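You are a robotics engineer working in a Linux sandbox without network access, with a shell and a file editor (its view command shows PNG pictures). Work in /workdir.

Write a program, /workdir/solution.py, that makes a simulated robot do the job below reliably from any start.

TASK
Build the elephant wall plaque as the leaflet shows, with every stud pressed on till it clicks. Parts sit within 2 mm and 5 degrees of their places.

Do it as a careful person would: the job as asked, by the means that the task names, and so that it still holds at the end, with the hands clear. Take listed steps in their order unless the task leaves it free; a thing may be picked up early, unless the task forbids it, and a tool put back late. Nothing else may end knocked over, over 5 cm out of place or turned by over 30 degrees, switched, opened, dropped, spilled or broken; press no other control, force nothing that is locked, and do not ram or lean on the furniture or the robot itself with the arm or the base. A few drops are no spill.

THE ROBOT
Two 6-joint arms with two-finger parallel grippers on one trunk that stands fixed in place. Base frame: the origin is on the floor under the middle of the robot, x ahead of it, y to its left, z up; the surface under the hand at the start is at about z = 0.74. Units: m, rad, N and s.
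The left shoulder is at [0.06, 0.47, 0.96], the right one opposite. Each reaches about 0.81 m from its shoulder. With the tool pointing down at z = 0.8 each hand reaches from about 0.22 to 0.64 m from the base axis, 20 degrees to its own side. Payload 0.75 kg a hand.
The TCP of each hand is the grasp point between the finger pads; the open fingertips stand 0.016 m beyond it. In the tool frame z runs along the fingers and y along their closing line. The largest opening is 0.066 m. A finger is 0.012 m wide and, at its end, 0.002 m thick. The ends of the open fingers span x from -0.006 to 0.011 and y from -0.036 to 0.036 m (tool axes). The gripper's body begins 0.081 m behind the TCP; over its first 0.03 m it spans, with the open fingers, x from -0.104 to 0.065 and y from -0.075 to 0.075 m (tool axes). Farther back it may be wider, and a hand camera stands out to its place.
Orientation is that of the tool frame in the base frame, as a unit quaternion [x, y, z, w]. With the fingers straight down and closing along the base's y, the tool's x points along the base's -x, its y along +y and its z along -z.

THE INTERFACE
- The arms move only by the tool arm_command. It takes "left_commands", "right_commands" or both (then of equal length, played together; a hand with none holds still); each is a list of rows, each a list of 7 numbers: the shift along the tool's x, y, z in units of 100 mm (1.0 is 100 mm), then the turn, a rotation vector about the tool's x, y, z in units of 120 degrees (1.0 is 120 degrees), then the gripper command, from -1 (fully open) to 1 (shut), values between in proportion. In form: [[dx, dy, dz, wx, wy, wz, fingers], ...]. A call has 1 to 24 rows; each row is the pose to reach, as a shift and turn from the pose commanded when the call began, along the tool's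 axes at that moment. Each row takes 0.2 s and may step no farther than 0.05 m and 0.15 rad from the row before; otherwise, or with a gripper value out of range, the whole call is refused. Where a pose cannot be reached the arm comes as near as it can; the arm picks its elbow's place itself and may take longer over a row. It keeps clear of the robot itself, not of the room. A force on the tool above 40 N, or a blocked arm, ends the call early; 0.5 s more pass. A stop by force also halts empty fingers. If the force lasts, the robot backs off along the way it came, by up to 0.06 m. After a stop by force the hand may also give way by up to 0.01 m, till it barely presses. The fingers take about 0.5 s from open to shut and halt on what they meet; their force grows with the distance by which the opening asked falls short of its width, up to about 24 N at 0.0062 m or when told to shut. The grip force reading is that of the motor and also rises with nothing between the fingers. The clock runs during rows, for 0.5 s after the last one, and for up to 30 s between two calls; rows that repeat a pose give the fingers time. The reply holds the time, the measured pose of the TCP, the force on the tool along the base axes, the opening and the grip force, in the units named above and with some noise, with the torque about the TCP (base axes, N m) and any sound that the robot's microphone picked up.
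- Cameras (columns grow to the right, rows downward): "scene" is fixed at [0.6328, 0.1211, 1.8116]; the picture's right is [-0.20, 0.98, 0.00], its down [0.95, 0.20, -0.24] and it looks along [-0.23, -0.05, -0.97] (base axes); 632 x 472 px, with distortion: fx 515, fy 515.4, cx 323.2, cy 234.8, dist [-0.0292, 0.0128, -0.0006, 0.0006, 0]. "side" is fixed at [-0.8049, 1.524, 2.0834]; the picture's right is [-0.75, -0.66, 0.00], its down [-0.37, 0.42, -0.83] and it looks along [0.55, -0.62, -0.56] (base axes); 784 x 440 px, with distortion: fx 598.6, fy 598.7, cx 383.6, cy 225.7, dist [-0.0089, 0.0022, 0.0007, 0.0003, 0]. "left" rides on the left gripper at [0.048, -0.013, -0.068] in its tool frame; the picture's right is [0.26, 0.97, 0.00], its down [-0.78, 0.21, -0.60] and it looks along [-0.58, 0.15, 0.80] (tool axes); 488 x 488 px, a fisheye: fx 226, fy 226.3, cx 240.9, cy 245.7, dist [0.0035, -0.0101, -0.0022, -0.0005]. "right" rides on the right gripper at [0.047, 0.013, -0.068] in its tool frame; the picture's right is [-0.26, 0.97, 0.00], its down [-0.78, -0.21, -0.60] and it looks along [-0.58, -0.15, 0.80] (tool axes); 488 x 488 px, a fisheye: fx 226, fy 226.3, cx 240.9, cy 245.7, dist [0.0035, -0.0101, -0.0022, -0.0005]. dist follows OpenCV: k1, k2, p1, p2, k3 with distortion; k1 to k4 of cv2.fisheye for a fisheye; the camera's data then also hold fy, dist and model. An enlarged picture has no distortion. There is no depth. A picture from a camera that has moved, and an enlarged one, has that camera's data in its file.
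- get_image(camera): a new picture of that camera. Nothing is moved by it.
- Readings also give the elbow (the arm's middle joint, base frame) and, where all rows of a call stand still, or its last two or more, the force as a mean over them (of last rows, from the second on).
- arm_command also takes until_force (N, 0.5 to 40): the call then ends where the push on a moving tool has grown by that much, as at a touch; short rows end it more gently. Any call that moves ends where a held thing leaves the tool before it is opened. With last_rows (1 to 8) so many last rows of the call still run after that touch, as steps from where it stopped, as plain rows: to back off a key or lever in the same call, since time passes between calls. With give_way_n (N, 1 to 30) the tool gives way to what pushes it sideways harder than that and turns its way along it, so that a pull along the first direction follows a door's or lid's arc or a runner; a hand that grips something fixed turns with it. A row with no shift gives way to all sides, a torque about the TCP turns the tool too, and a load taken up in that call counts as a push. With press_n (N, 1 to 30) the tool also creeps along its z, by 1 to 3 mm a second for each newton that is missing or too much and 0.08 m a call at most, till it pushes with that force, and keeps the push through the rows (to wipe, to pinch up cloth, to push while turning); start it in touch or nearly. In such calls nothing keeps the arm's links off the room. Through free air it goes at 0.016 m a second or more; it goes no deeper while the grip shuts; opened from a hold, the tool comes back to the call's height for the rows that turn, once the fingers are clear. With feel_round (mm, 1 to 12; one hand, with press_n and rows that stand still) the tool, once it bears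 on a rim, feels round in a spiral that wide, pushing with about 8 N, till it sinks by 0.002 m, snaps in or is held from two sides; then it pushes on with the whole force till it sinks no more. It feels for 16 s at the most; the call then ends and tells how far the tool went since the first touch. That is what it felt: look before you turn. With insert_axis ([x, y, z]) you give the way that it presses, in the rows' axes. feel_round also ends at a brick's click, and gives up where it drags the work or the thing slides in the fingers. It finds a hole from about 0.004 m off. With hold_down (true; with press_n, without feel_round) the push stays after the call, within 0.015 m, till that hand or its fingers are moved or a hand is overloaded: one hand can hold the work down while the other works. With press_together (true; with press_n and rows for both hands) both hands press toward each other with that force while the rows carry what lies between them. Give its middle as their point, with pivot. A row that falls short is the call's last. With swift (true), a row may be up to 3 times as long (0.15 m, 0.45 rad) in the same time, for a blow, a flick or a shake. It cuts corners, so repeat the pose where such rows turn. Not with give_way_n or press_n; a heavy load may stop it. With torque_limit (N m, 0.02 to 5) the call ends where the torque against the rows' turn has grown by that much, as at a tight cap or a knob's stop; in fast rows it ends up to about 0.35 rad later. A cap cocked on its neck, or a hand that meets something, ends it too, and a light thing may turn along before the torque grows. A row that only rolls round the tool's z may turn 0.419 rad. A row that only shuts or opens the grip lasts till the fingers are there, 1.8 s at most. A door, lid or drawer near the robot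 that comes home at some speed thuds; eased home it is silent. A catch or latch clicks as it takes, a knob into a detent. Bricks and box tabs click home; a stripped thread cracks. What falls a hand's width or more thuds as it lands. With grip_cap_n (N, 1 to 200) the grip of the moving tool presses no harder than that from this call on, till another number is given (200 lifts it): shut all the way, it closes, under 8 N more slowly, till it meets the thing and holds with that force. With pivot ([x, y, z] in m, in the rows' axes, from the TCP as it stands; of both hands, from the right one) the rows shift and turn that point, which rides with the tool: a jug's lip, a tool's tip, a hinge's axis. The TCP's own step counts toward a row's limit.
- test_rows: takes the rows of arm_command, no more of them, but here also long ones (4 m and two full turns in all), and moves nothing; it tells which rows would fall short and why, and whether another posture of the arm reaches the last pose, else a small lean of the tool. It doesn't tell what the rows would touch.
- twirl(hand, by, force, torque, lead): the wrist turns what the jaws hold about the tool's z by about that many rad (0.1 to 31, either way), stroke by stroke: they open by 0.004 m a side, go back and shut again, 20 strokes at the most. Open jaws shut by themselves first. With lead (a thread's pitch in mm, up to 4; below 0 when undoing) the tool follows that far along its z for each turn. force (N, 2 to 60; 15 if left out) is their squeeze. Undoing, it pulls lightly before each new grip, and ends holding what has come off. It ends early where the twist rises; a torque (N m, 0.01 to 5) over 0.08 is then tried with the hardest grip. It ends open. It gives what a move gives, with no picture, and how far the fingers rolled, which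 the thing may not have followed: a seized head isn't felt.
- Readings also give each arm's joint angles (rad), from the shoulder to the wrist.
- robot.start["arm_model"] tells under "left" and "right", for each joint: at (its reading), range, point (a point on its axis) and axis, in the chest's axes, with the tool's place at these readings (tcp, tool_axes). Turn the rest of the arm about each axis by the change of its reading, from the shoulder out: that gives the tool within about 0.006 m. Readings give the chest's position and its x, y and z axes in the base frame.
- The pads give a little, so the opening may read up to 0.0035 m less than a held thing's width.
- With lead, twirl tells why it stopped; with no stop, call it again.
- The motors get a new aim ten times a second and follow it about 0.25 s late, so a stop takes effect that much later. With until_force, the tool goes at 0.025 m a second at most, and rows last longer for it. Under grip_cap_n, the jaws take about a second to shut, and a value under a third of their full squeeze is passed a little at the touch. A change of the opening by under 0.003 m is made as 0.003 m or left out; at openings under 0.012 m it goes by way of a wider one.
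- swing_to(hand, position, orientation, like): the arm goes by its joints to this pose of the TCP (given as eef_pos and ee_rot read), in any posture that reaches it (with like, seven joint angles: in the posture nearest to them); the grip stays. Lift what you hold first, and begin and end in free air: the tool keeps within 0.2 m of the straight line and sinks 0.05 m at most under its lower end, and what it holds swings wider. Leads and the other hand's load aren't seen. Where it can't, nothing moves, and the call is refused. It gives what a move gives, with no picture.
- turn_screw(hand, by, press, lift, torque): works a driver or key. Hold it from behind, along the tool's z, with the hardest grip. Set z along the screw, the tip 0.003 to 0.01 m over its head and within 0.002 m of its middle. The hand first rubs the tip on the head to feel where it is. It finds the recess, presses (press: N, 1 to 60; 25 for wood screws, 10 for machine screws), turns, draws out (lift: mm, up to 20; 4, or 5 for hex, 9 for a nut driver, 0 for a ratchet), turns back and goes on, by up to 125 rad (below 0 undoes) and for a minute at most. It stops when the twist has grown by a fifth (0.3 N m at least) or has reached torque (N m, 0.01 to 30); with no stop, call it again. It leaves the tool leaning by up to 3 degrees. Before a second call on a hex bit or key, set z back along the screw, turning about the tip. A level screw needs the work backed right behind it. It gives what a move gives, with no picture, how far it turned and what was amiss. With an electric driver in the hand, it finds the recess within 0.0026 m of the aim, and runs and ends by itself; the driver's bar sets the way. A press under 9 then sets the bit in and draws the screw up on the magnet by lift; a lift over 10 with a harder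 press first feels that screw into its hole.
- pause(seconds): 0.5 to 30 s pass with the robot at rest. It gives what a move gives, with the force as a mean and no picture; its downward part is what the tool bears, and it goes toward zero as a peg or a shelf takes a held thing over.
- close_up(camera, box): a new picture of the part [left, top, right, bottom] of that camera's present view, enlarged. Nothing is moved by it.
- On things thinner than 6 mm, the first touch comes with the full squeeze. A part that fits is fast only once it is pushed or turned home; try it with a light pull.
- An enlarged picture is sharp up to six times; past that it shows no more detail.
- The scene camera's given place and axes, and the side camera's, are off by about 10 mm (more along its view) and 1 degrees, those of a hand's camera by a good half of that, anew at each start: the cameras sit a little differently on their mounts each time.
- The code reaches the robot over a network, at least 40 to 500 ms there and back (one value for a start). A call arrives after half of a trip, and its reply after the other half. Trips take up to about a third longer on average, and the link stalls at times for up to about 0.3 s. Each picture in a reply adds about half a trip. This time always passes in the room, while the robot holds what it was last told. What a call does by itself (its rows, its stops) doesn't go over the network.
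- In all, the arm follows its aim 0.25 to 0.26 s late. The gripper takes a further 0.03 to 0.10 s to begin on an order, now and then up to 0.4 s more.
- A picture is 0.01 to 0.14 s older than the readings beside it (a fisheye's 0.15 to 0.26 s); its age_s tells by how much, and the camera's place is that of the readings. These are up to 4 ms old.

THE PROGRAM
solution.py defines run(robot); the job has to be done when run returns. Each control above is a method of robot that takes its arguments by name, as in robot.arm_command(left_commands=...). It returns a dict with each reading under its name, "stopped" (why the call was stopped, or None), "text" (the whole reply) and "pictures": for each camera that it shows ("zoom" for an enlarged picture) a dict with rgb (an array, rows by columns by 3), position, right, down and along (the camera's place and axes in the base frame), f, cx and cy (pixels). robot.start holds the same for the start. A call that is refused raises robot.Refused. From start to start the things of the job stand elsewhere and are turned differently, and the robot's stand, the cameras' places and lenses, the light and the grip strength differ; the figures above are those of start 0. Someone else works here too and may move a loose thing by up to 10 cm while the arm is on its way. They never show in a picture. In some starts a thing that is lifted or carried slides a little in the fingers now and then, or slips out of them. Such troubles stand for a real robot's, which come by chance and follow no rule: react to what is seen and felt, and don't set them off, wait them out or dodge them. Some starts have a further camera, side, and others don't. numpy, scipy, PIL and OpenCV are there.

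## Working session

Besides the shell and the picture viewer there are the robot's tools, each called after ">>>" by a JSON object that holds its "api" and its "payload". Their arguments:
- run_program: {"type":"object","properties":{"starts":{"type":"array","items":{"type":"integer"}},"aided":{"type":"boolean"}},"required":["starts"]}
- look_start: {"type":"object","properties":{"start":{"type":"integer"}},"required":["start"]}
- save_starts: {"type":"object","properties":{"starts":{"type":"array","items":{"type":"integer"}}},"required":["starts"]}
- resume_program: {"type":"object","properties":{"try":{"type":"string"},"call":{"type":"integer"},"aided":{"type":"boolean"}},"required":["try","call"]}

Start 0 reads:
clock: 0.0
left_eef_pos: [0.3455, 0.0716, 0.9913]
left_ee_rot: [0.002, 1.0, 0.01, -0.008]
left_ft_force: [0.0, 0.4, -0.1]
left_ft_torque: [0.01, -0.04, -0.04]
left_gripper_width: 0.0661
left_grip_force: 0.1
left_joint angles: [0.948, 0.497, 0.0, 1.089, 0.002, 1.581, 0.944]
left_elbow: [0.1739, 0.311, 1.1949]
right_eef_pos: [0.3622, -0.207, 1.0062]
right_ee_rot: [-0.002, 1.0, -0.006, -0.007]
right_ft_force: [-0.3, 0.5, -0.7]
right_ft_torque: [0.0, 0.05, 0.01]
right_gripper_width: 0.0661
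right_grip_force: 0.2
right_joint angles: [0.716, 0.162, 0.0, 1.545, 0.0, 1.456, 0.712]
right_elbow: [0.141, -0.4001, 1.2459]
chest position: [0.0001, 0.0, 0.9598]
chest axes: [[1.0, 0.0, 0.0], [0.0, 1.0, 0.0], [0.0, 0.0, 1.0]]
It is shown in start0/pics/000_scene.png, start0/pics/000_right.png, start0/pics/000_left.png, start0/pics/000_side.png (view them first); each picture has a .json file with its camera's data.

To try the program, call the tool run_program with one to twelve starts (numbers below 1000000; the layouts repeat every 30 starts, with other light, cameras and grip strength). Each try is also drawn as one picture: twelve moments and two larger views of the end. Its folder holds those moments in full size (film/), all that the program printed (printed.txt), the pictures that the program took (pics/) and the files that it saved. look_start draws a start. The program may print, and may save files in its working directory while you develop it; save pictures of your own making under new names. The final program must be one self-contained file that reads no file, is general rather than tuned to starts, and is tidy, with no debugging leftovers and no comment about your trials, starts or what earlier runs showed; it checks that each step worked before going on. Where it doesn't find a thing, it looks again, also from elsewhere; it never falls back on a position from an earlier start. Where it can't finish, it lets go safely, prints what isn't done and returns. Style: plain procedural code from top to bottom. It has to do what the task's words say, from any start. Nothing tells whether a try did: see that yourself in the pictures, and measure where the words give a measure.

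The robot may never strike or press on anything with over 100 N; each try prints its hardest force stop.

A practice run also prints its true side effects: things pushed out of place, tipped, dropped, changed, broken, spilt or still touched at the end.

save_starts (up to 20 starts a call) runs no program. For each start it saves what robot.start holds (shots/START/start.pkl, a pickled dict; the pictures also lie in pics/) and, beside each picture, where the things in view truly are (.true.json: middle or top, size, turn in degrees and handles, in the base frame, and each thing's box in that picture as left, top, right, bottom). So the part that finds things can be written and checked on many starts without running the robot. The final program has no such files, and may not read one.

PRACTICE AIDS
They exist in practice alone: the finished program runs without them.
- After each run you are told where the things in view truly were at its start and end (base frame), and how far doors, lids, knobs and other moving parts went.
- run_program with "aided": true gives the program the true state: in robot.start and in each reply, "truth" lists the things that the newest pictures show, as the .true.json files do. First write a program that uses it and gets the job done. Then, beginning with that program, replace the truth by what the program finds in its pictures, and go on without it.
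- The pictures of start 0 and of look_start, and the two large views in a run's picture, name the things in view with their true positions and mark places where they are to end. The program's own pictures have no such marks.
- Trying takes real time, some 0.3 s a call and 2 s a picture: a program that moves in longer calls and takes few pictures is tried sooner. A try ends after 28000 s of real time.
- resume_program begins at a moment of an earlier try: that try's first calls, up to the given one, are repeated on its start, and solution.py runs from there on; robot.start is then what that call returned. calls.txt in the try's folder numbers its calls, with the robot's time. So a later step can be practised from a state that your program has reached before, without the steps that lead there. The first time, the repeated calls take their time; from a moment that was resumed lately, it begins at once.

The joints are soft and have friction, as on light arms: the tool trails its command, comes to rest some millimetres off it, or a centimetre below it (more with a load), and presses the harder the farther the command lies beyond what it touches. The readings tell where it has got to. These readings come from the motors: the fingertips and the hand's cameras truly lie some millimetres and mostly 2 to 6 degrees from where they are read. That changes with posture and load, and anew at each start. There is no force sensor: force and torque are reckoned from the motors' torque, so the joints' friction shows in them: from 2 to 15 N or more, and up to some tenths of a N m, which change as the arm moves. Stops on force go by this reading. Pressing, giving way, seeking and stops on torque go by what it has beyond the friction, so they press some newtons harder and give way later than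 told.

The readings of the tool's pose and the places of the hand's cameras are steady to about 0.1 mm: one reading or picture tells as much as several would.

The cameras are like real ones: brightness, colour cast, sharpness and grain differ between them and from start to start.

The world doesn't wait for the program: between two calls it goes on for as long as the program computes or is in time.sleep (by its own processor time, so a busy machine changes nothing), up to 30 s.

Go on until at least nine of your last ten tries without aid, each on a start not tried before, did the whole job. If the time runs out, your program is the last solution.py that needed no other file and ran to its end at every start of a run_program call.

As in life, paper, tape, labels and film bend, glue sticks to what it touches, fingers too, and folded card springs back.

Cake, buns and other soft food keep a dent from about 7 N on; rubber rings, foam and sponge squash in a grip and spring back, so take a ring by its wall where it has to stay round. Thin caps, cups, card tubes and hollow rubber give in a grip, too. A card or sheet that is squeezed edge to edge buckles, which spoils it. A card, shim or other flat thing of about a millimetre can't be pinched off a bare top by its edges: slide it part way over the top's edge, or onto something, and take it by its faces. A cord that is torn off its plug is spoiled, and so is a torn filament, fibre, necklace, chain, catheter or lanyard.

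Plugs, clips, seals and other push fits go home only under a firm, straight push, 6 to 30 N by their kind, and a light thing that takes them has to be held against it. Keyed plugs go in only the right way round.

```bash
cd /workdir; ls -laR . | head -60; nproc; free -g; python3 -c "import cv2, numpy, scipy; print(cv2.__version__, numpy.__version__, scipy.__version__)"; cat start0/pics/*.json
```

```text
.:
total 16
drwxr-xr-x  4 agent agent 4096 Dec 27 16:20 .
drwxr-xr-x 22 root  root  4096 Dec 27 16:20 ..
drwxr-xr-x  2 agent agent 4096 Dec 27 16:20 pics
drwxr-xr-x  3 agent agent 4096 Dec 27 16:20 start0

./pics:
total 8
drwxr-xr-x 2 agent agent 4096 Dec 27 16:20 .
drwxr-xr-x 4 agent agent 4096 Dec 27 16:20 ..

./start0:
total 12
drwxr-xr-x 3 agent agent 4096 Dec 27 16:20 .
drwxr-xr-x 4 agent agent 4096 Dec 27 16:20 ..
drwxr-xr-x 2 agent agent 4096 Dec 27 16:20 pics

./start0/pics:
total 1528
drwxr-xr-x 2 agent agent   4096 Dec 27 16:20 .
drwxr-xr-x 3 agent agent   4096 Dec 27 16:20 ..
-rw-r--r-- 1 agent agent    274 Jan  1  1970 000_left.json
-rw-r--r-- 1 agent agent 361175 Jan  1  1970 000_left.png
-rw-r--r-- 1 agent agent    279 Jan  1  1970 000_right.json
-rw-r--r-- 1 agent agent 311444 Jan  1  1970 000_right.png
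-rw-r--r-- 1 agent agent    276 Jan  1  1970 000_scene.json
-rw-r--r-- 1 agent agent 430946 Jan  1  1970 000_scene.png
-rw-r--r-- 1 agent agent    273 Jan  1  1970 000_side.json
-rw-r--r-- 1 agent agent 425168 Jan  1  1970 000_side.png
2
               total        used        free      shared  buff/cache   available
Mem:               3           0           3           0           0           3
Swap:              0           0           0
4.12.0 2.3.5 1.16.1
{"position": [0.2991, 0.0575, 1.0588], "right": [-0.2523, 0.9675, 0.022], "down": [0.7844, 0.1911, 0.5901], "along": [0.5667, 0.1661, -0.807], "f": 226.0, "cx": 240.9, "cy": 245.7, "fy": 226.3, "dist": [0.0035, -0.0101, -0.0022, -0.0005], "model": "fisheye", "age_s": 0.198}{"position": [0.3155, -0.1937, 1.0744], "right": [0.2529, 0.9674, -0.0159], "down": [0.7841, -0.1952, 0.5891], "along": [0.5668, -0.1615, -0.8079], "f": 226.0, "cx": 240.9, "cy": 245.7, "fy": 226.3, "dist": [0.0035, -0.0101, -0.0022, -0.0005], "model": "fisheye", "age_s": 0.246}{"position": [0.6328, 0.1211, 1.8116], "right": [-0.2036, 0.979, 0.0], "down": [0.9515, 0.1979, -0.2354], "along": [-0.2305, -0.0479, -0.9719], "f": 515.0, "cx": 323.2, "cy": 234.8, "fy": 515.4, "dist": [-0.0292, 0.0128, -0.0006, 0.0006, 0], "model": "radial", "age_s": 0.032}{"position": [-0.8049, 1.524, 2.0834], "right": [-0.7483, -0.6633, 0.0], "down": [-0.3714, 0.4191, -0.8285], "along": [0.5496, -0.62, -0.56], "f": 598.6, "cx": 383.6, "cy": 225.7, "fy": 598.7, "dist": [-0.0089, 0.0022, 0.0007, 0.0003, 0], "model": "radial", "age_s": 0.024}
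```

View /workdir/start0/pics/000_scene.png

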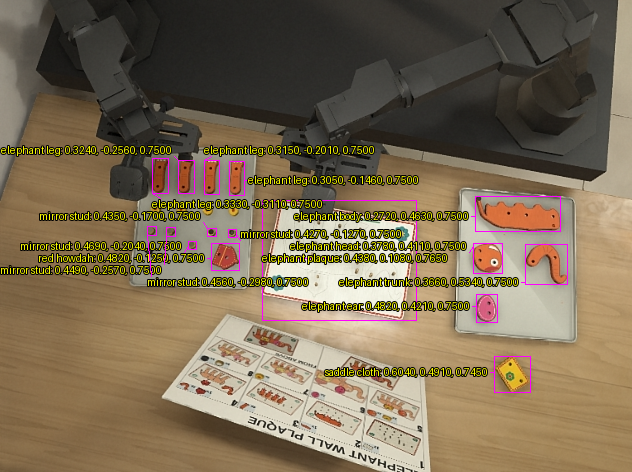

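View /workdir/start0/pics/000_right.png

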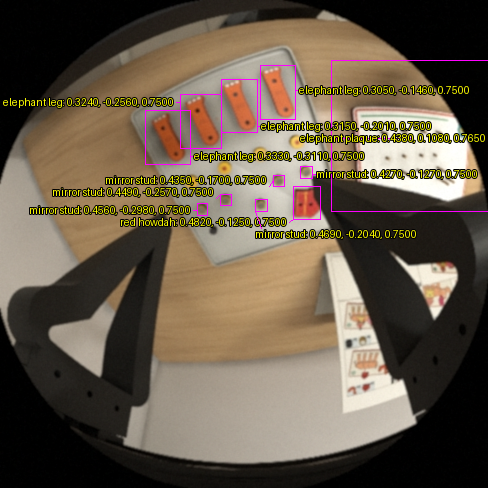

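View /workdir/start0/pics/000_left.png

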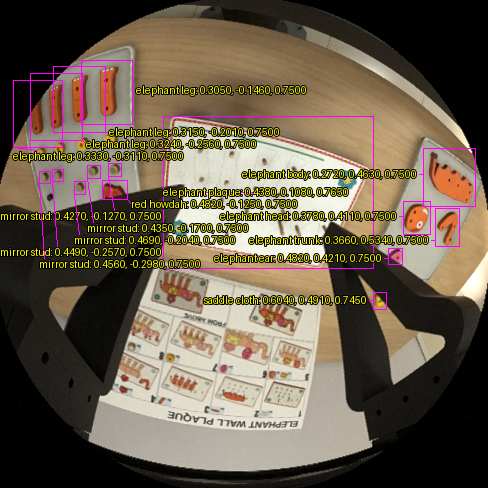

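View /workdir/start0/pics/000_side.png

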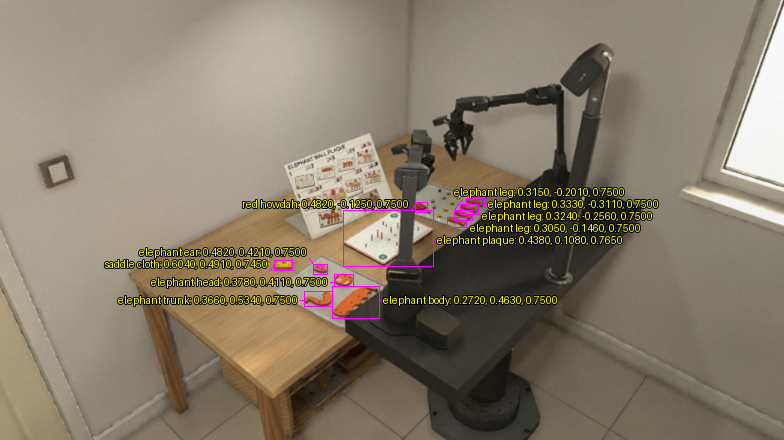

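>>> {"api": "save_starts", "payload": {"starts": [0,1,2,3,4,5,6,7,8,9,10,11,12,13,14,15,16,17,18,19]}}

```text
shots/0: start.pkl, pics/000_scene.true.json, pics/000_right.true.json, pics/000_left.true.json, pics/000_side.true.json
shots/1: start.pkl, pics/000_scene.true.json, pics/000_right.true.json, pics/000_left.true.json, pics/000_side.true.json
shots/2: start.pkl, pics/000_scene.true.json, pics/000_right.true.json, pics/000_left.true.json, pics/000_side.true.json
shots/3: start.pkl, pics/000_scene.true.json, pics/000_right.true.json, pics/000_left.true.json, pics/000_side.true.json
shots/4: start.pkl, pics/000_scene.true.json, pics/000_right.true.json, pics/000_left.true.json, pics/000_side.true.json
shots/5: start.pkl, pics/000_scene.true.json, pics/000_right.true.json, pics/000_left.true.json, pics/000_side.true.json
shots/6: start.pkl, pics/000_scene.true.json, pics/000_right.true.json, pics/000_left.true.json, pics/000_side.true.json
shots/7: start.pkl, pics/000_scene.true.json, pics/000_right.true.json, pics/000_left.true.json, pics/000_side.true.json
shots/8: start.pkl, pics/000_scene.true.json, pics/000_right.true.json, pics/000_left.true.json, pics/000_side.true.json
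shots/9: start.pkl, pics/000_scene.true.json, pics/000_right.true.json, pics/000_left.true.json, pics/000_side.true.json
shots/10: start.pkl, pics/000_scene.true.json, pics/000_right.true.json, pics/000_left.true.json, pics/000_side.true.json
shots/11: start.pkl, pics/000_scene.true.json, pics/000_right.true.json, pics/000_left.true.json, pics/000_side.true.json
shots/12: start.pkl, pics/000_scene.true.json, pics/000_right.true.json, pics/000_left.true.json, pics/000_side.true.json
shots/13: start.pkl, pics/000_scene.true.json, pics/000_right.true.json, pics/000_left.true.json, pics/000_side.true.json
shots/14: start.pkl, pics/000_scene.true.json, pics/000_right.true.json, pics/000_left.true.json, pics/000_side.true.json
shots/15: start.pkl, pics/000_scene.true.json, pics/000_right.true.json, pics/000_left.true.json, pics/000_side.true.json
shots/16: start.pkl, pics/000_scene.true.json, pics/000_right.true.json, pics/000_left.true.json, pics/000_side.true.json
shots/17: start.pkl, pics/000_scene.true.json, pics/000_right.true.json, pics/000_left.true.json, pics/000_side.true.json
shots/18: start.pkl, pics/000_scene.true.json, pics/000_right.true.json, pics/000_left.true.json, pics/000_side.true.json
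shots/19: start.pkl, pics/000_scene.true.json, pics/000_right.true.json, pics/000_left.true.json, pics/000_side.true.json
```

```bash
cd /workdir; ls -R shots | head -40; cat shots/0/pics/*scene.true.json; which gcc g++ cc; pip list 2>/dev/null
```

```text
shots:
0
1
10
11
12
13
14
15
16
17
18
19
2
3
4
5
6
7
8
9

shots/0:
pics
start.pkl

shots/0/pics:
000_left.json
000_left.png
000_left.true.json
000_right.json
000_right.png
000_right.true.json
000_scene.json
000_scene.png
000_scene.true.json
000_side.json
000_side.png
000_side.true.json

{"time_s": 0.0, "things": [{"name": "elephant plaque", "centre": [0.438, 0.108, 0.765], "size": [0.296, 0.208, 0.05], "yaw": -89.0, "tilt": 0, "foot_top_z": [0.74, 0.79], "box": [262, 200, 416, 320]}, {"name": "elephant body", "centre": [0.272, 0.463, 0.75], "size": [0.179, 0.065, 0.01], "yaw": -84.0, "tilt": 0, "foot_top_z": [0.745, 0.755], "box": [475, 196, 560, 231]}, {"name": "elephant trunk", "centre": [0.366, 0.534, 0.75], "size": [0.083, 0.082, 0.01], "yaw": -84.0, "tilt": 0, "foot_top_z": [0.745, 0.755], "box": [525, 244, 567, 284]}, {"name": "red howdah", "centre": [0.482, -0.125, 0.75], "size": [0.051, 0.052, 0.01], "yaw": -9.0, "tilt": 0, "foot_top_z": [0.745, 0.755], "box": [211, 243, 239, 270]}, {"name": "elephant head", "centre": [0.378, 0.411, 0.75], "size": [0.059, 0.06, 0.01], "yaw": -84.0, "tilt": 0, "foot_top_z": [0.745, 0.755], "box": [473, 243, 502, 273]}, {"name": "saddle cloth", "centre": [0.604, 0.491, 0.745], "size": [0.061, 0.044, 0.01], "yaw": -138.0, "tilt": 0, "foot_top_z": [0.74, 0.75], "box": [494, 356, 530, 392]}, {"name": "elephant ear", "centre": [0.482, 0.421, 0.75], "size": [0.04, 0.055, 0.01], "yaw": -84.0, "tilt": 0, "foot_top_z": [0.745, 0.755], "box": [476, 294, 497, 322]}, {"name": "elephant leg",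 "centre": [0.305, -0.146, 0.75], "size": [0.027, 0.075, 0.01], "yaw": -81.0, "tilt": 0, "foot_top_z": [0.745, 0.755], "box": [229, 161, 244, 195]}, {"name": "elephant leg", "centre": [0.315, -0.201, 0.75], "size": [0.027, 0.075, 0.01], "yaw": -81.0, "tilt": 0, "foot_top_z": [0.745, 0.755], "box": [204, 160, 219, 194]}, {"name": "elephant leg", "centre": [0.324, -0.256, 0.75], "size": [0.027, 0.075, 0.01], "yaw": -81.0, "tilt": 0, "foot_top_z": [0.745, 0.755], "box": [178, 160, 194, 193]}, {"name": "elephant leg", "centre": [0.333, -0.311, 0.75], "size": [0.027, 0.075, 0.01], "yaw": -81.0, "tilt": 0, "foot_top_z": [0.745, 0.755], "box": [152, 158, 168, 193]}, {"name": "mirror stud", "centre": [0.427, -0.127, 0.75], "size": [0.017, 0.017, 0.011], "yaw": -81.0, "tilt": 0, "foot_top_z": [0.745, 0.756], "box": [228, 229, 236, 237]}, {"name": "mirror stud", "centre": [0.435, -0.17, 0.75], "size": [0.017, 0.017, 0.011], "yaw": -81.0, "tilt": 0, "foot_top_z": [0.745, 0.756], "box": [207, 228, 216, 236]}, {"name": "mirror stud", "centre": [0.469, -0.204, 0.75], "size": [0.017, 0.017, 0.011], "yaw": -9.0, "tilt": 0, "foot_top_z": [0.745, 0.756], "box": [188, 241, 196, 249]}, {"name": "mirror stud", "centre": [0.449, -0.257, 0.75], "size": [0.017, 0.017, 0.011], "yaw": -81.0, "tilt": 0, "foot_top_z": [0.745, 0.756], "box": [166, 227, 175, 236]}, {"name": "mirror stud", "centre": [0.456, -0.298, 0.75], "size": [0.017, 0.017, 0.011], "yaw": -81.0, "tilt": 0, "foot_top_z": [0.745, 0.756], "box": [147, 226, 156, 235]}]}which: no gcc in (/usr/local/sbin:/usr/local/bin:/usr/sbin:/usr/bin:/sbin:/bin)
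which: no g++ in (/usr/local/sbin:/usr/local/bin:/usr/sbin:/usr/bin:/sbin:/bin)
which: no cc in (/usr/local/sbin:/usr/local/bin:/usr/sbin:/usr/bin:/sbin:/bin)
```

View /tmp/m0.png

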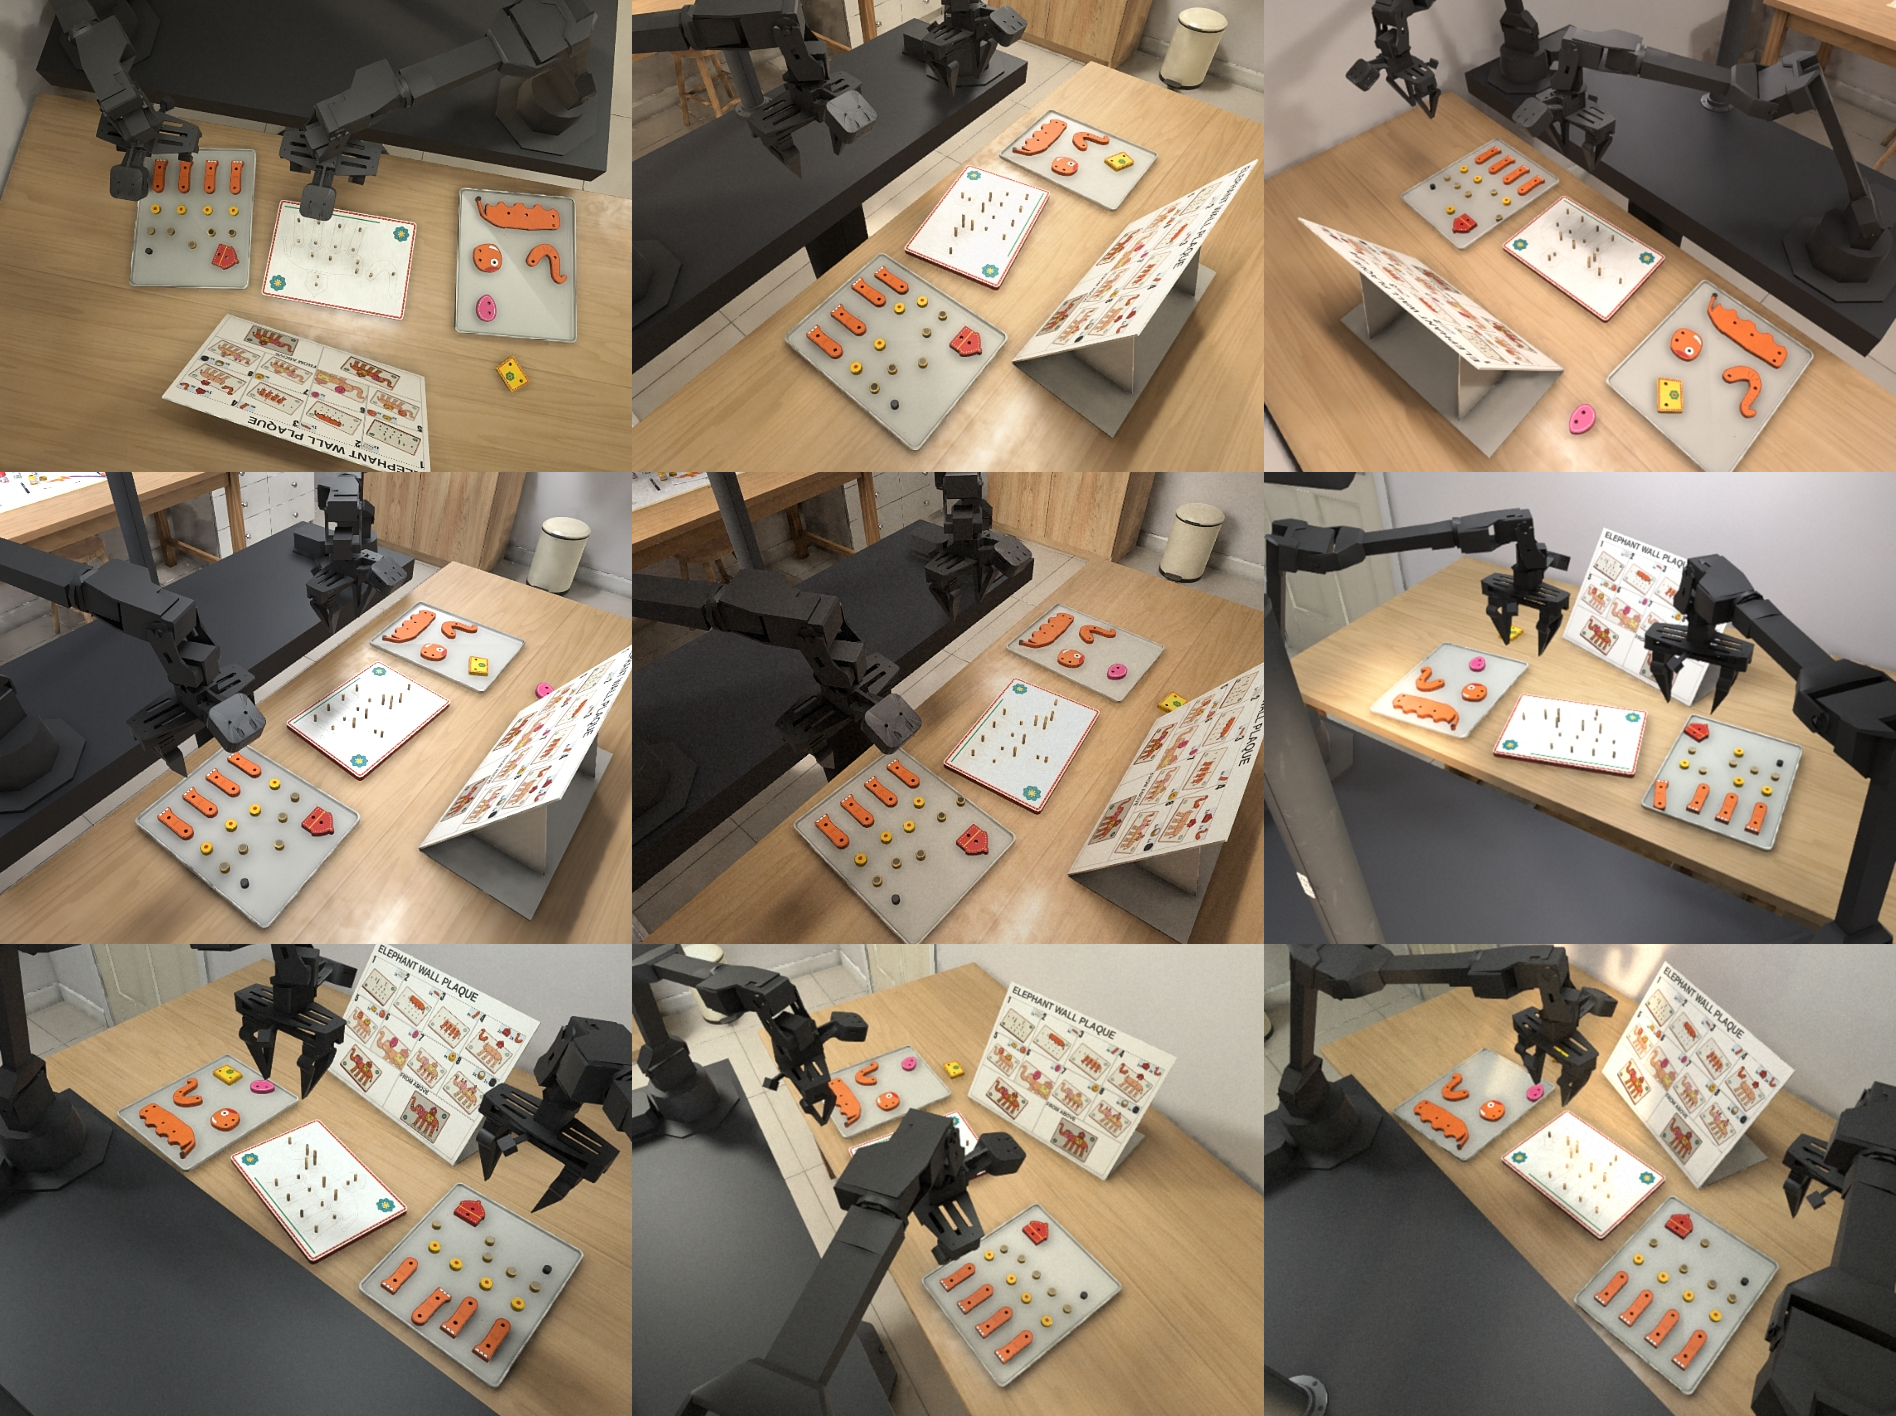

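View /tmp/m1.png

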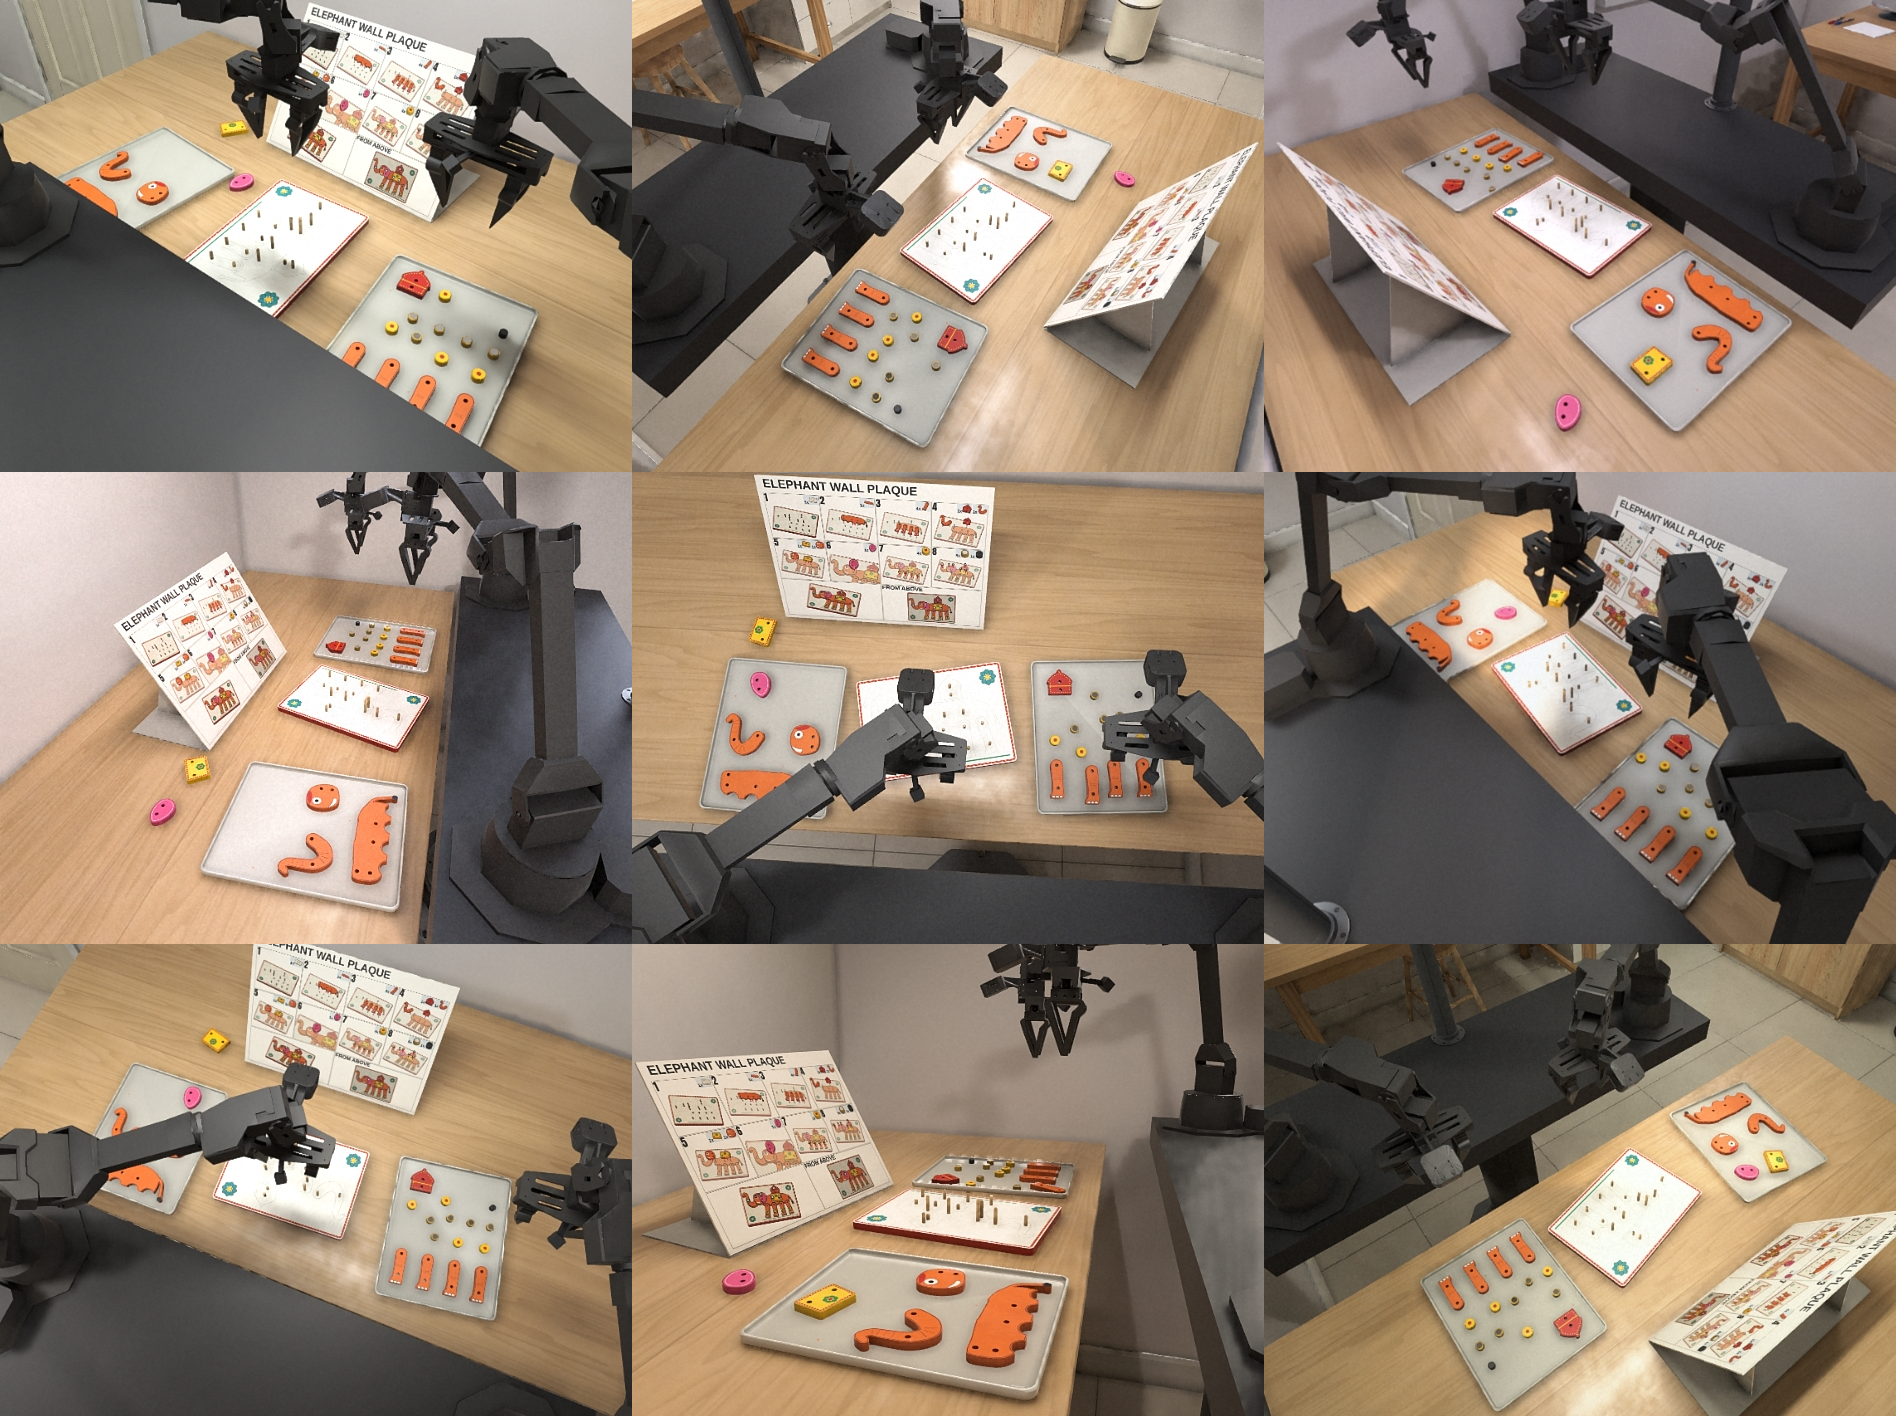

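```bash
cd /workdir; python3 -c "
import json,glob,pickle
for s in range(20):
    T={}
    for f in glob.glob(f'shots/{s}/pics/*.true.json'):
        for t in json.load(open(f))['things']:
            T[(t['name'],tuple(t['centre']))]=t
    d=pickle.load(open(f'shots/{s}/start.pkl','rb'))
    print(s, list(d['pictures']), d['left_eef_pos'], d['right_eef_pos'],d['chest position'])
    print('   ', '; '.join(f\"{k[0].split()[-1]} {k[1][0]:.3f},{k[1][1]:.3f},{t['foot_top_z'][0]:.3f} y{t['yaw']:.0f}\" for k,t in sorted(T.items()) if 'stud' not in k[0]))
    if s<3: print(set((k[0],tuple(t['size'])) for k,t in T.items()))
"
```

```text
0 ['scene', 'right', 'left', 'side'] [0.3455, 0.0716, 0.9913] [0.3622, -0.207, 1.0062] [0.0001, 0.0, 0.9598]
    body 0.272,0.463,0.745 y-84; ear 0.482,0.421,0.745 y-84; head 0.378,0.411,0.745 y-84; leg 0.305,-0.146,0.745 y-81; leg 0.315,-0.201,0.745 y-81; leg 0.324,-0.256,0.745 y-81; leg 0.333,-0.311,0.745 y-81; plaque 0.438,0.108,0.740 y-89; trunk 0.366,0.534,0.745 y-84; howdah 0.482,-0.125,0.745 y-9; cloth 0.604,0.491,0.740 y-138
{('red howdah', (0.051, 0.052, 0.01)), ('elephant plaque', (0.296, 0.208, 0.05)), ('elephant leg', (0.027, 0.075, 0.01)), ('elephant trunk', (0.083, 0.082, 0.01)), ('elephant body', (0.179, 0.065, 0.01)), ('saddle cloth', (0.061, 0.044, 0.01)), ('mirror stud', (0.017, 0.017, 0.011)), ('elephant ear', (0.04, 0.055, 0.01)), ('elephant head', (0.059, 0.06, 0.01))}
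1 ['scene', 'right', 'left', 'side'] [0.3267, 0.1367, 1.0537] [0.3074, -0.1743, 1.0602] [0.0002, -0.0002, 0.9599]
    body 0.336,0.442,0.745 y-89; ear 0.691,0.377,0.740 y-16; head 0.438,0.382,0.745 y-89; leg 0.345,-0.166,0.745 y-89; leg 0.358,-0.119,0.745 y-89; leg 0.360,-0.231,0.745 y-89; leg 0.361,-0.287,0.745 y-89; plaque 0.391,0.117,0.740 y102; trunk 0.435,0.506,0.745 y-89; howdah 0.553,-0.132,0.745 y-89; cloth 0.531,0.483,0.745 y-112
{('red howdah', (0.051, 0.052, 0.01)), ('elephant plaque', (0.296, 0.208, 0.05)), ('elephant leg', (0.027, 0.075, 0.01)), ('elephant trunk', (0.083, 0.082, 0.01)), ('elephant body', (0.179, 0.065, 0.01)), ('saddle cloth', (0.061, 0.044, 0.01)), ('mirror stud', (0.017, 0.017, 0.011)), ('elephant ear', (0.04, 0.055, 0.01)), ('elephant head', (0.059, 0.06, 0.01))}
2 ['scene', 'right', 'left', 'side'] [0.3494, 0.0495, 1.0153] [0.4438, -0.341, 0.977] [-0.0002, -0.0002, 0.9599]
    body 0.270,0.413,0.745 y-89; ear 0.607,0.314,0.740 y94; head 0.371,0.353,0.745 y-89; leg 0.296,-0.183,0.745 y-88; leg 0.298,-0.239,0.745 y-88; leg 0.300,-0.295,0.745 y-88; leg 0.301,-0.351,0.745 y-88; plaque 0.352,0.057,0.740 y-85; trunk 0.369,0.477,0.745 y-89; howdah 0.492,-0.195,0.745 y-88; cloth 0.471,0.393,0.745 y40
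{('red howdah', (0.051, 0.052, 0.01)), ('elephant plaque', (0.296, 0.208, 0.05)), ('elephant leg', (0.027, 0.075, 0.01)), ('elephant trunk', (0.083, 0.082, 0.01)), ('elephant body', (0.179, 0.065, 0.01)), ('saddle cloth', (0.061, 0.044, 0.01)), ('mirror stud', (0.017, 0.017, 0.011)), ('elephant ear', (0.04, 0.055, 0.01)), ('elephant head', (0.059, 0.06, 0.01))}
3 ['scene', 'right', 'left', 'side'] [0.3492, 0.0486, 0.9827] [0.4198, -0.3323, 0.9957] [0.0, 0.0001, 0.9601]
    body 0.292,0.418,0.745 y-89; ear 0.657,0.392,0.740 y-152; head 0.393,0.357,0.745 y-89; leg 0.298,-0.181,0.745 y-88; leg 0.299,-0.237,0.745 y-88; leg 0.301,-0.293,0.745 y-88; leg 0.303,-0.349,0.745 y-88; plaque 0.397,0.086,0.740 y-95; trunk 0.391,0.481,0.745 y-89; howdah 0.493,-0.192,0.745 y-88; cloth 0.502,0.376,0.745 y-64
4 ['scene', 'right', 'left', 'side'] [0.3444, 0.0758, 1.0301] [0.4185, -0.2604, 1.021] [0.0001, -0.0001, 0.9599]
    body 0.327,0.444,0.745 y-92; ear 0.534,0.401,0.745 y-12; head 0.426,0.380,0.745 y-92; leg 0.330,-0.284,0.745 y-94; leg 0.335,-0.228,0.745 y-94; leg 0.339,-0.172,0.745 y-94; leg 0.343,-0.117,0.745 y-94; plaque 0.473,0.103,0.740 y-85; trunk 0.429,0.504,0.745 y-92; howdah 0.537,-0.149,0.745 y-94; cloth 0.676,0.385,0.740 y-98
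5 ['scene', 'right', 'left', 'side'] [0.329, 0.1298, 1.0499] [0.3102, -0.1693, 1.0573] [-0.0, -0.0001, 0.96]
    body 0.372,0.441,0.745 y-84; ear 0.576,0.455,0.745 y115; head 0.478,0.390,0.745 y-84; leg 0.390,-0.119,0.745 y111; leg 0.421,-0.184,0.745 y-87; leg 0.424,-0.240,0.745 y-87; leg 0.427,-0.296,0.745 y-87; plaque 0.470,0.121,0.740 y-73; trunk 0.465,0.513,0.745 y-84; howdah 0.609,-0.114,0.745 y-110; cloth 0.746,0.470,0.740 y179
6 ['scene', 'right', 'left', 'side'] [0.2767, 0.086, 1.0569] [0.3548, -0.2201, 1.0081] [-0.0, 0.0001, 0.96]
    body 0.281,0.449,0.745 y-92; ear 0.510,0.406,0.745 y31; head 0.379,0.383,0.745 y-92; leg 0.293,-0.184,0.745 y85; leg 0.313,-0.282,0.745 y-90; leg 0.313,-0.226,0.745 y-90; leg 0.313,-0.114,0.745 y-90; plaque 0.371,0.124,0.740 y-105; trunk 0.383,0.507,0.745 y-92; howdah 0.508,-0.132,0.745 y-90; cloth 0.488,0.499,0.745 y-92
7 ['scene', 'right', 'left', 'side'] [0.2785, 0.0781, 1.0533] [0.3275, -0.2605, 1.0568] [-0.0, 0.0001, 0.96]
    body 0.393,0.387,0.745 y-90; ear 0.611,0.434,0.745 y130; head 0.493,0.325,0.745 y-90; leg 0.395,-0.194,0.745 y-84; leg 0.401,-0.249,0.745 y-84; leg 0.406,-0.305,0.745 y-84; leg 0.412,-0.361,0.745 y-84; plaque 0.476,0.110,0.740 y175; trunk 0.493,0.449,0.745 y-90; howdah 0.591,-0.192,0.745 y-84; cloth 0.709,0.352,0.740 y-96
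8 ['scene', 'right', 'left', 'side'] [0.3437, 0.0823, 1.0368] [0.4492, -0.3429, 1.0245] [-0.0, -0.0, 0.9601]
    body 0.277,0.415,0.745 y-81; ear 0.501,0.352,0.745 y113; head 0.386,0.370,0.745 y-81; leg 0.280,-0.140,0.745 y-84; leg 0.286,-0.195,0.745 y-84; leg 0.293,-0.251,0.745 y-84; leg 0.299,-0.306,0.745 y-84; plaque 0.426,0.100,0.740 y-86; trunk 0.366,0.493,0.745 y-81; howdah 0.476,-0.135,0.745 y-84; cloth 0.649,0.425,0.740 y41
9 ['scene', 'right', 'left', 'side'] [0.3302, 0.1255, 1.0] [0.3857, -0.157, 0.9784] [-0.0001, -0.0, 0.9598]
    body 0.222,0.518,0.745 y-95; ear 0.450,0.338,0.740 y-99; head 0.315,0.447,0.745 y-95; leg 0.229,-0.084,0.745 y-84; leg 0.235,-0.140,0.745 y-84; leg 0.242,-0.195,0.745 y-84; leg 0.248,-0.251,0.745 y-84; plaque 0.360,0.166,0.740 y-177; trunk 0.327,0.570,0.745 y-95; howdah 0.425,-0.080,0.745 y-84; cloth 0.585,0.493,0.740 y-34
10 ['scene', 'right', 'left', 'side'] [0.3484, 0.0528, 0.9721] [0.354, -0.2797, 0.9761] [-0.0001, -0.0, 0.96]
    body 0.329,0.339,0.745 y-91; ear 0.659,0.349,0.740 y-111; head 0.427,0.275,0.745 y-91; leg 0.339,-0.239,0.745 y-86; leg 0.343,-0.295,0.745 y-86; leg 0.347,-0.351,0.745 y-86; leg 0.351,-0.407,0.745 y-86; plaque 0.442,0.006,0.740 y-98; trunk 0.430,0.399,0.745 y-91; howdah 0.535,-0.243,0.745 y-86; cloth 0.514,0.290,0.745 y90
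11 ['scene', 'right', 'left', 'side'] [0.2888, 0.0158, 1.0548] [0.4785, -0.3551, 0.9748] [0.0, -0.0001, 0.9598]
    body 0.270,0.403,0.745 y-88; ear 0.626,0.410,0.740 y131; head 0.372,0.344,0.745 y-88; leg 0.282,-0.210,0.745 y98; leg 0.310,-0.263,0.745 y107; leg 0.319,-0.312,0.745 y-82; leg 0.327,-0.367,0.745 y-82; plaque 0.352,0.055,0.740 y-81; trunk 0.369,0.468,0.745 y-88; howdah 0.501,-0.224,0.745 y-44; cloth 0.474,0.431,0.745 y-178
12 ['scene', 'right', 'left', 'side'] [0.286, 0.0431, 1.0724] [0.477, -0.3603, 0.9822] [-0.0, 0.0001, 0.96]
    body 0.275,0.405,0.745 y-86; ear 0.645,0.456,0.740 y175; head 0.379,0.350,0.745 y-86; leg 0.295,-0.331,0.745 y-91; leg 0.296,-0.275,0.745 y-91; leg 0.298,-0.219,0.745 y-91; leg 0.299,-0.163,0.745 y-91; plaque 0.386,0.053,0.740 y-14; trunk 0.371,0.474,0.745 y-86; howdah 0.494,-0.186,0.745 y-91; cloth 0.637,0.343,0.740 y125
13 ['scene', 'right', 'left', 'side'] [0.3292, 0.1279, 0.9858] [0.3666, -0.2001, 1.0064] [-0.0, 0.0002, 0.96]
    body 0.310,0.444,0.745 y-92; ear 0.517,0.484,0.745 y-72; head 0.408,0.379,0.745 y-92; leg 0.351,-0.186,0.745 y-88; leg 0.359,-0.118,0.745 y-86; leg 0.366,-0.230,0.745 y-86; leg 0.370,-0.286,0.745 y-86; plaque 0.461,0.124,0.740 y-78; trunk 0.412,0.503,0.745 y-92; howdah 0.555,-0.122,0.745 y-86; cloth 0.636,0.500,0.740 y-10
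14 ['scene', 'right', 'left', 'side'] [0.3344, 0.115, 1.0247] [0.3293, -0.1246, 1.0171] [-0.0001, -0.0, 0.9602]
    body 0.245,0.490,0.745 y-90; ear 0.447,0.464,0.745 y-124; head 0.345,0.428,0.745 y-90; leg 0.262,-0.091,0.745 y-86; leg 0.266,-0.147,0.745 y-86; leg 0.270,-0.203,0.745 y-86; leg 0.274,-0.259,0.745 y-86; plaque 0.390,0.177,0.740 y81; trunk 0.345,0.552,0.745 y-90; howdah 0.458,-0.095,0.745 y-86; cloth 0.588,0.431,0.740 y29
15 ['scene', 'right', 'left', 'side'] [0.349, 0.0518, 1.0247] [0.3848, -0.3505, 1.0737] [-0.0002, -0.0002, 0.96]
    body 0.276,0.411,0.745 y-89; ear 0.497,0.368,0.745 y-79; head 0.378,0.352,0.745 y-89; leg 0.307,-0.200,0.745 y-82; leg 0.315,-0.256,0.745 y-82; leg 0.324,-0.311,0.745 y-82; leg 0.332,-0.367,0.745 y-82; plaque 0.409,0.081,0.740 y93; trunk 0.374,0.476,0.745 y-89; howdah 0.503,-0.189,0.745 y-82; cloth 0.658,0.387,0.740 y74
16 ['scene', 'right', 'left', 'side'] [0.3477, 0.0593, 1.033] [0.4302, -0.2652, 1.0124] [-0.0, -0.0002, 0.9598]
    body 0.359,0.352,0.745 y-92; ear 0.704,0.350,0.740 y30; head 0.457,0.287,0.745 y-92; leg 0.379,-0.164,0.745 y58; leg 0.410,-0.228,0.745 y-89; leg 0.411,-0.284,0.745 y-89; leg 0.412,-0.340,0.745 y-89; plaque 0.501,0.037,0.740 y-6; trunk 0.461,0.411,0.745 y-92; howdah 0.595,-0.169,0.745 y-43; cloth 0.569,0.374,0.745 y71
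17 ['scene', 'right', 'left', 'side'] [0.3486, 0.0522, 1.0232] [0.3375, -0.2464, 1.01] [-0.0, 0.0, 0.96]
    body 0.381,0.451,0.745 y-98; ear 0.562,0.355,0.745 y-48; head 0.472,0.376,0.745 y-98; leg 0.413,-0.332,0.745 y-90; leg 0.413,-0.276,0.745 y-90; leg 0.413,-0.220,0.745 y-90; leg 0.413,-0.164,0.745 y-90; plaque 0.473,0.067,0.740 y-77; trunk 0.489,0.499,0.745 y-98; howdah 0.608,-0.182,0.745 y-90; cloth 0.582,0.435,0.745 y-31
18 ['scene', 'right', 'left', 'side'] [0.2843, 0.0525, 1.0678] [0.4389, -0.2594, 0.9727] [-0.0001, -0.0, 0.9603]
    body 0.383,0.383,0.745 y-90; ear 0.604,0.370,0.745 y142; head 0.483,0.320,0.745 y-90; leg 0.400,-0.196,0.745 y-84; leg 0.407,-0.251,0.745 y-84; leg 0.413,-0.307,0.745 y-84; leg 0.419,-0.362,0.745 y-84; plaque 0.469,0.057,0.740 y93; trunk 0.483,0.444,0.745 y-90; howdah 0.589,-0.167,0.745 y-85; cloth 0.730,0.367,0.740 y116
19 ['scene', 'right', 'left', 'side'] [0.2843, 0.0537, 1.0454] [0.3964, -0.2642, 1.0463] [-0.0001, 0.0001, 0.9599]
    body 0.218,0.461,0.745 y-95; ear 0.438,0.403,0.745 y-75; head 0.312,0.390,0.745 y-95; leg 0.247,-0.282,0.745 y-96; leg 0.252,-0.227,0.745 y-96; leg 0.258,-0.171,0.745 y-96; leg 0.263,-0.115,0.745 y-96; plaque 0.366,0.116,0.740 y-99; trunk 0.323,0.514,0.745 y-95; howdah 0.456,-0.152,0.745 y-96; cloth 0.540,0.420,0.740 y59
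```

```bash
cd /workdir; cat > solution.py <<'E'
import numpy as np, pickle
def run(robot):
    print([a for a in dir(robot)])
    r=robot.close_up(camera='scene', box=[115,0,375,165])
    print(r['text']); print({k:(v if k!='rgb' else v.shape) for k,v in r['pictures']['zoom'].items()})
    for box in ([120,15,245,115],[240,20,365,120],[135,100,255,160],[245,105,355,160],[60,180,225,350],[395,185,540,345]):
        robot.close_up(camera='scene', box=box)
    r=robot.close_up(camera='left', box=[170,100,350,280])
    print(r['text']); print({k:(v if k!='rgb' else v.shape) for k,v in r['pictures']['zoom'].items()})
    r=robot.arm_command(left_commands=[[0,0,0,0,0,0,-1]]*2)
    print(r['text'], r.keys(), r['pictures'].keys())
    print(r.get('truth'))
E
```

```text
(no output)
```

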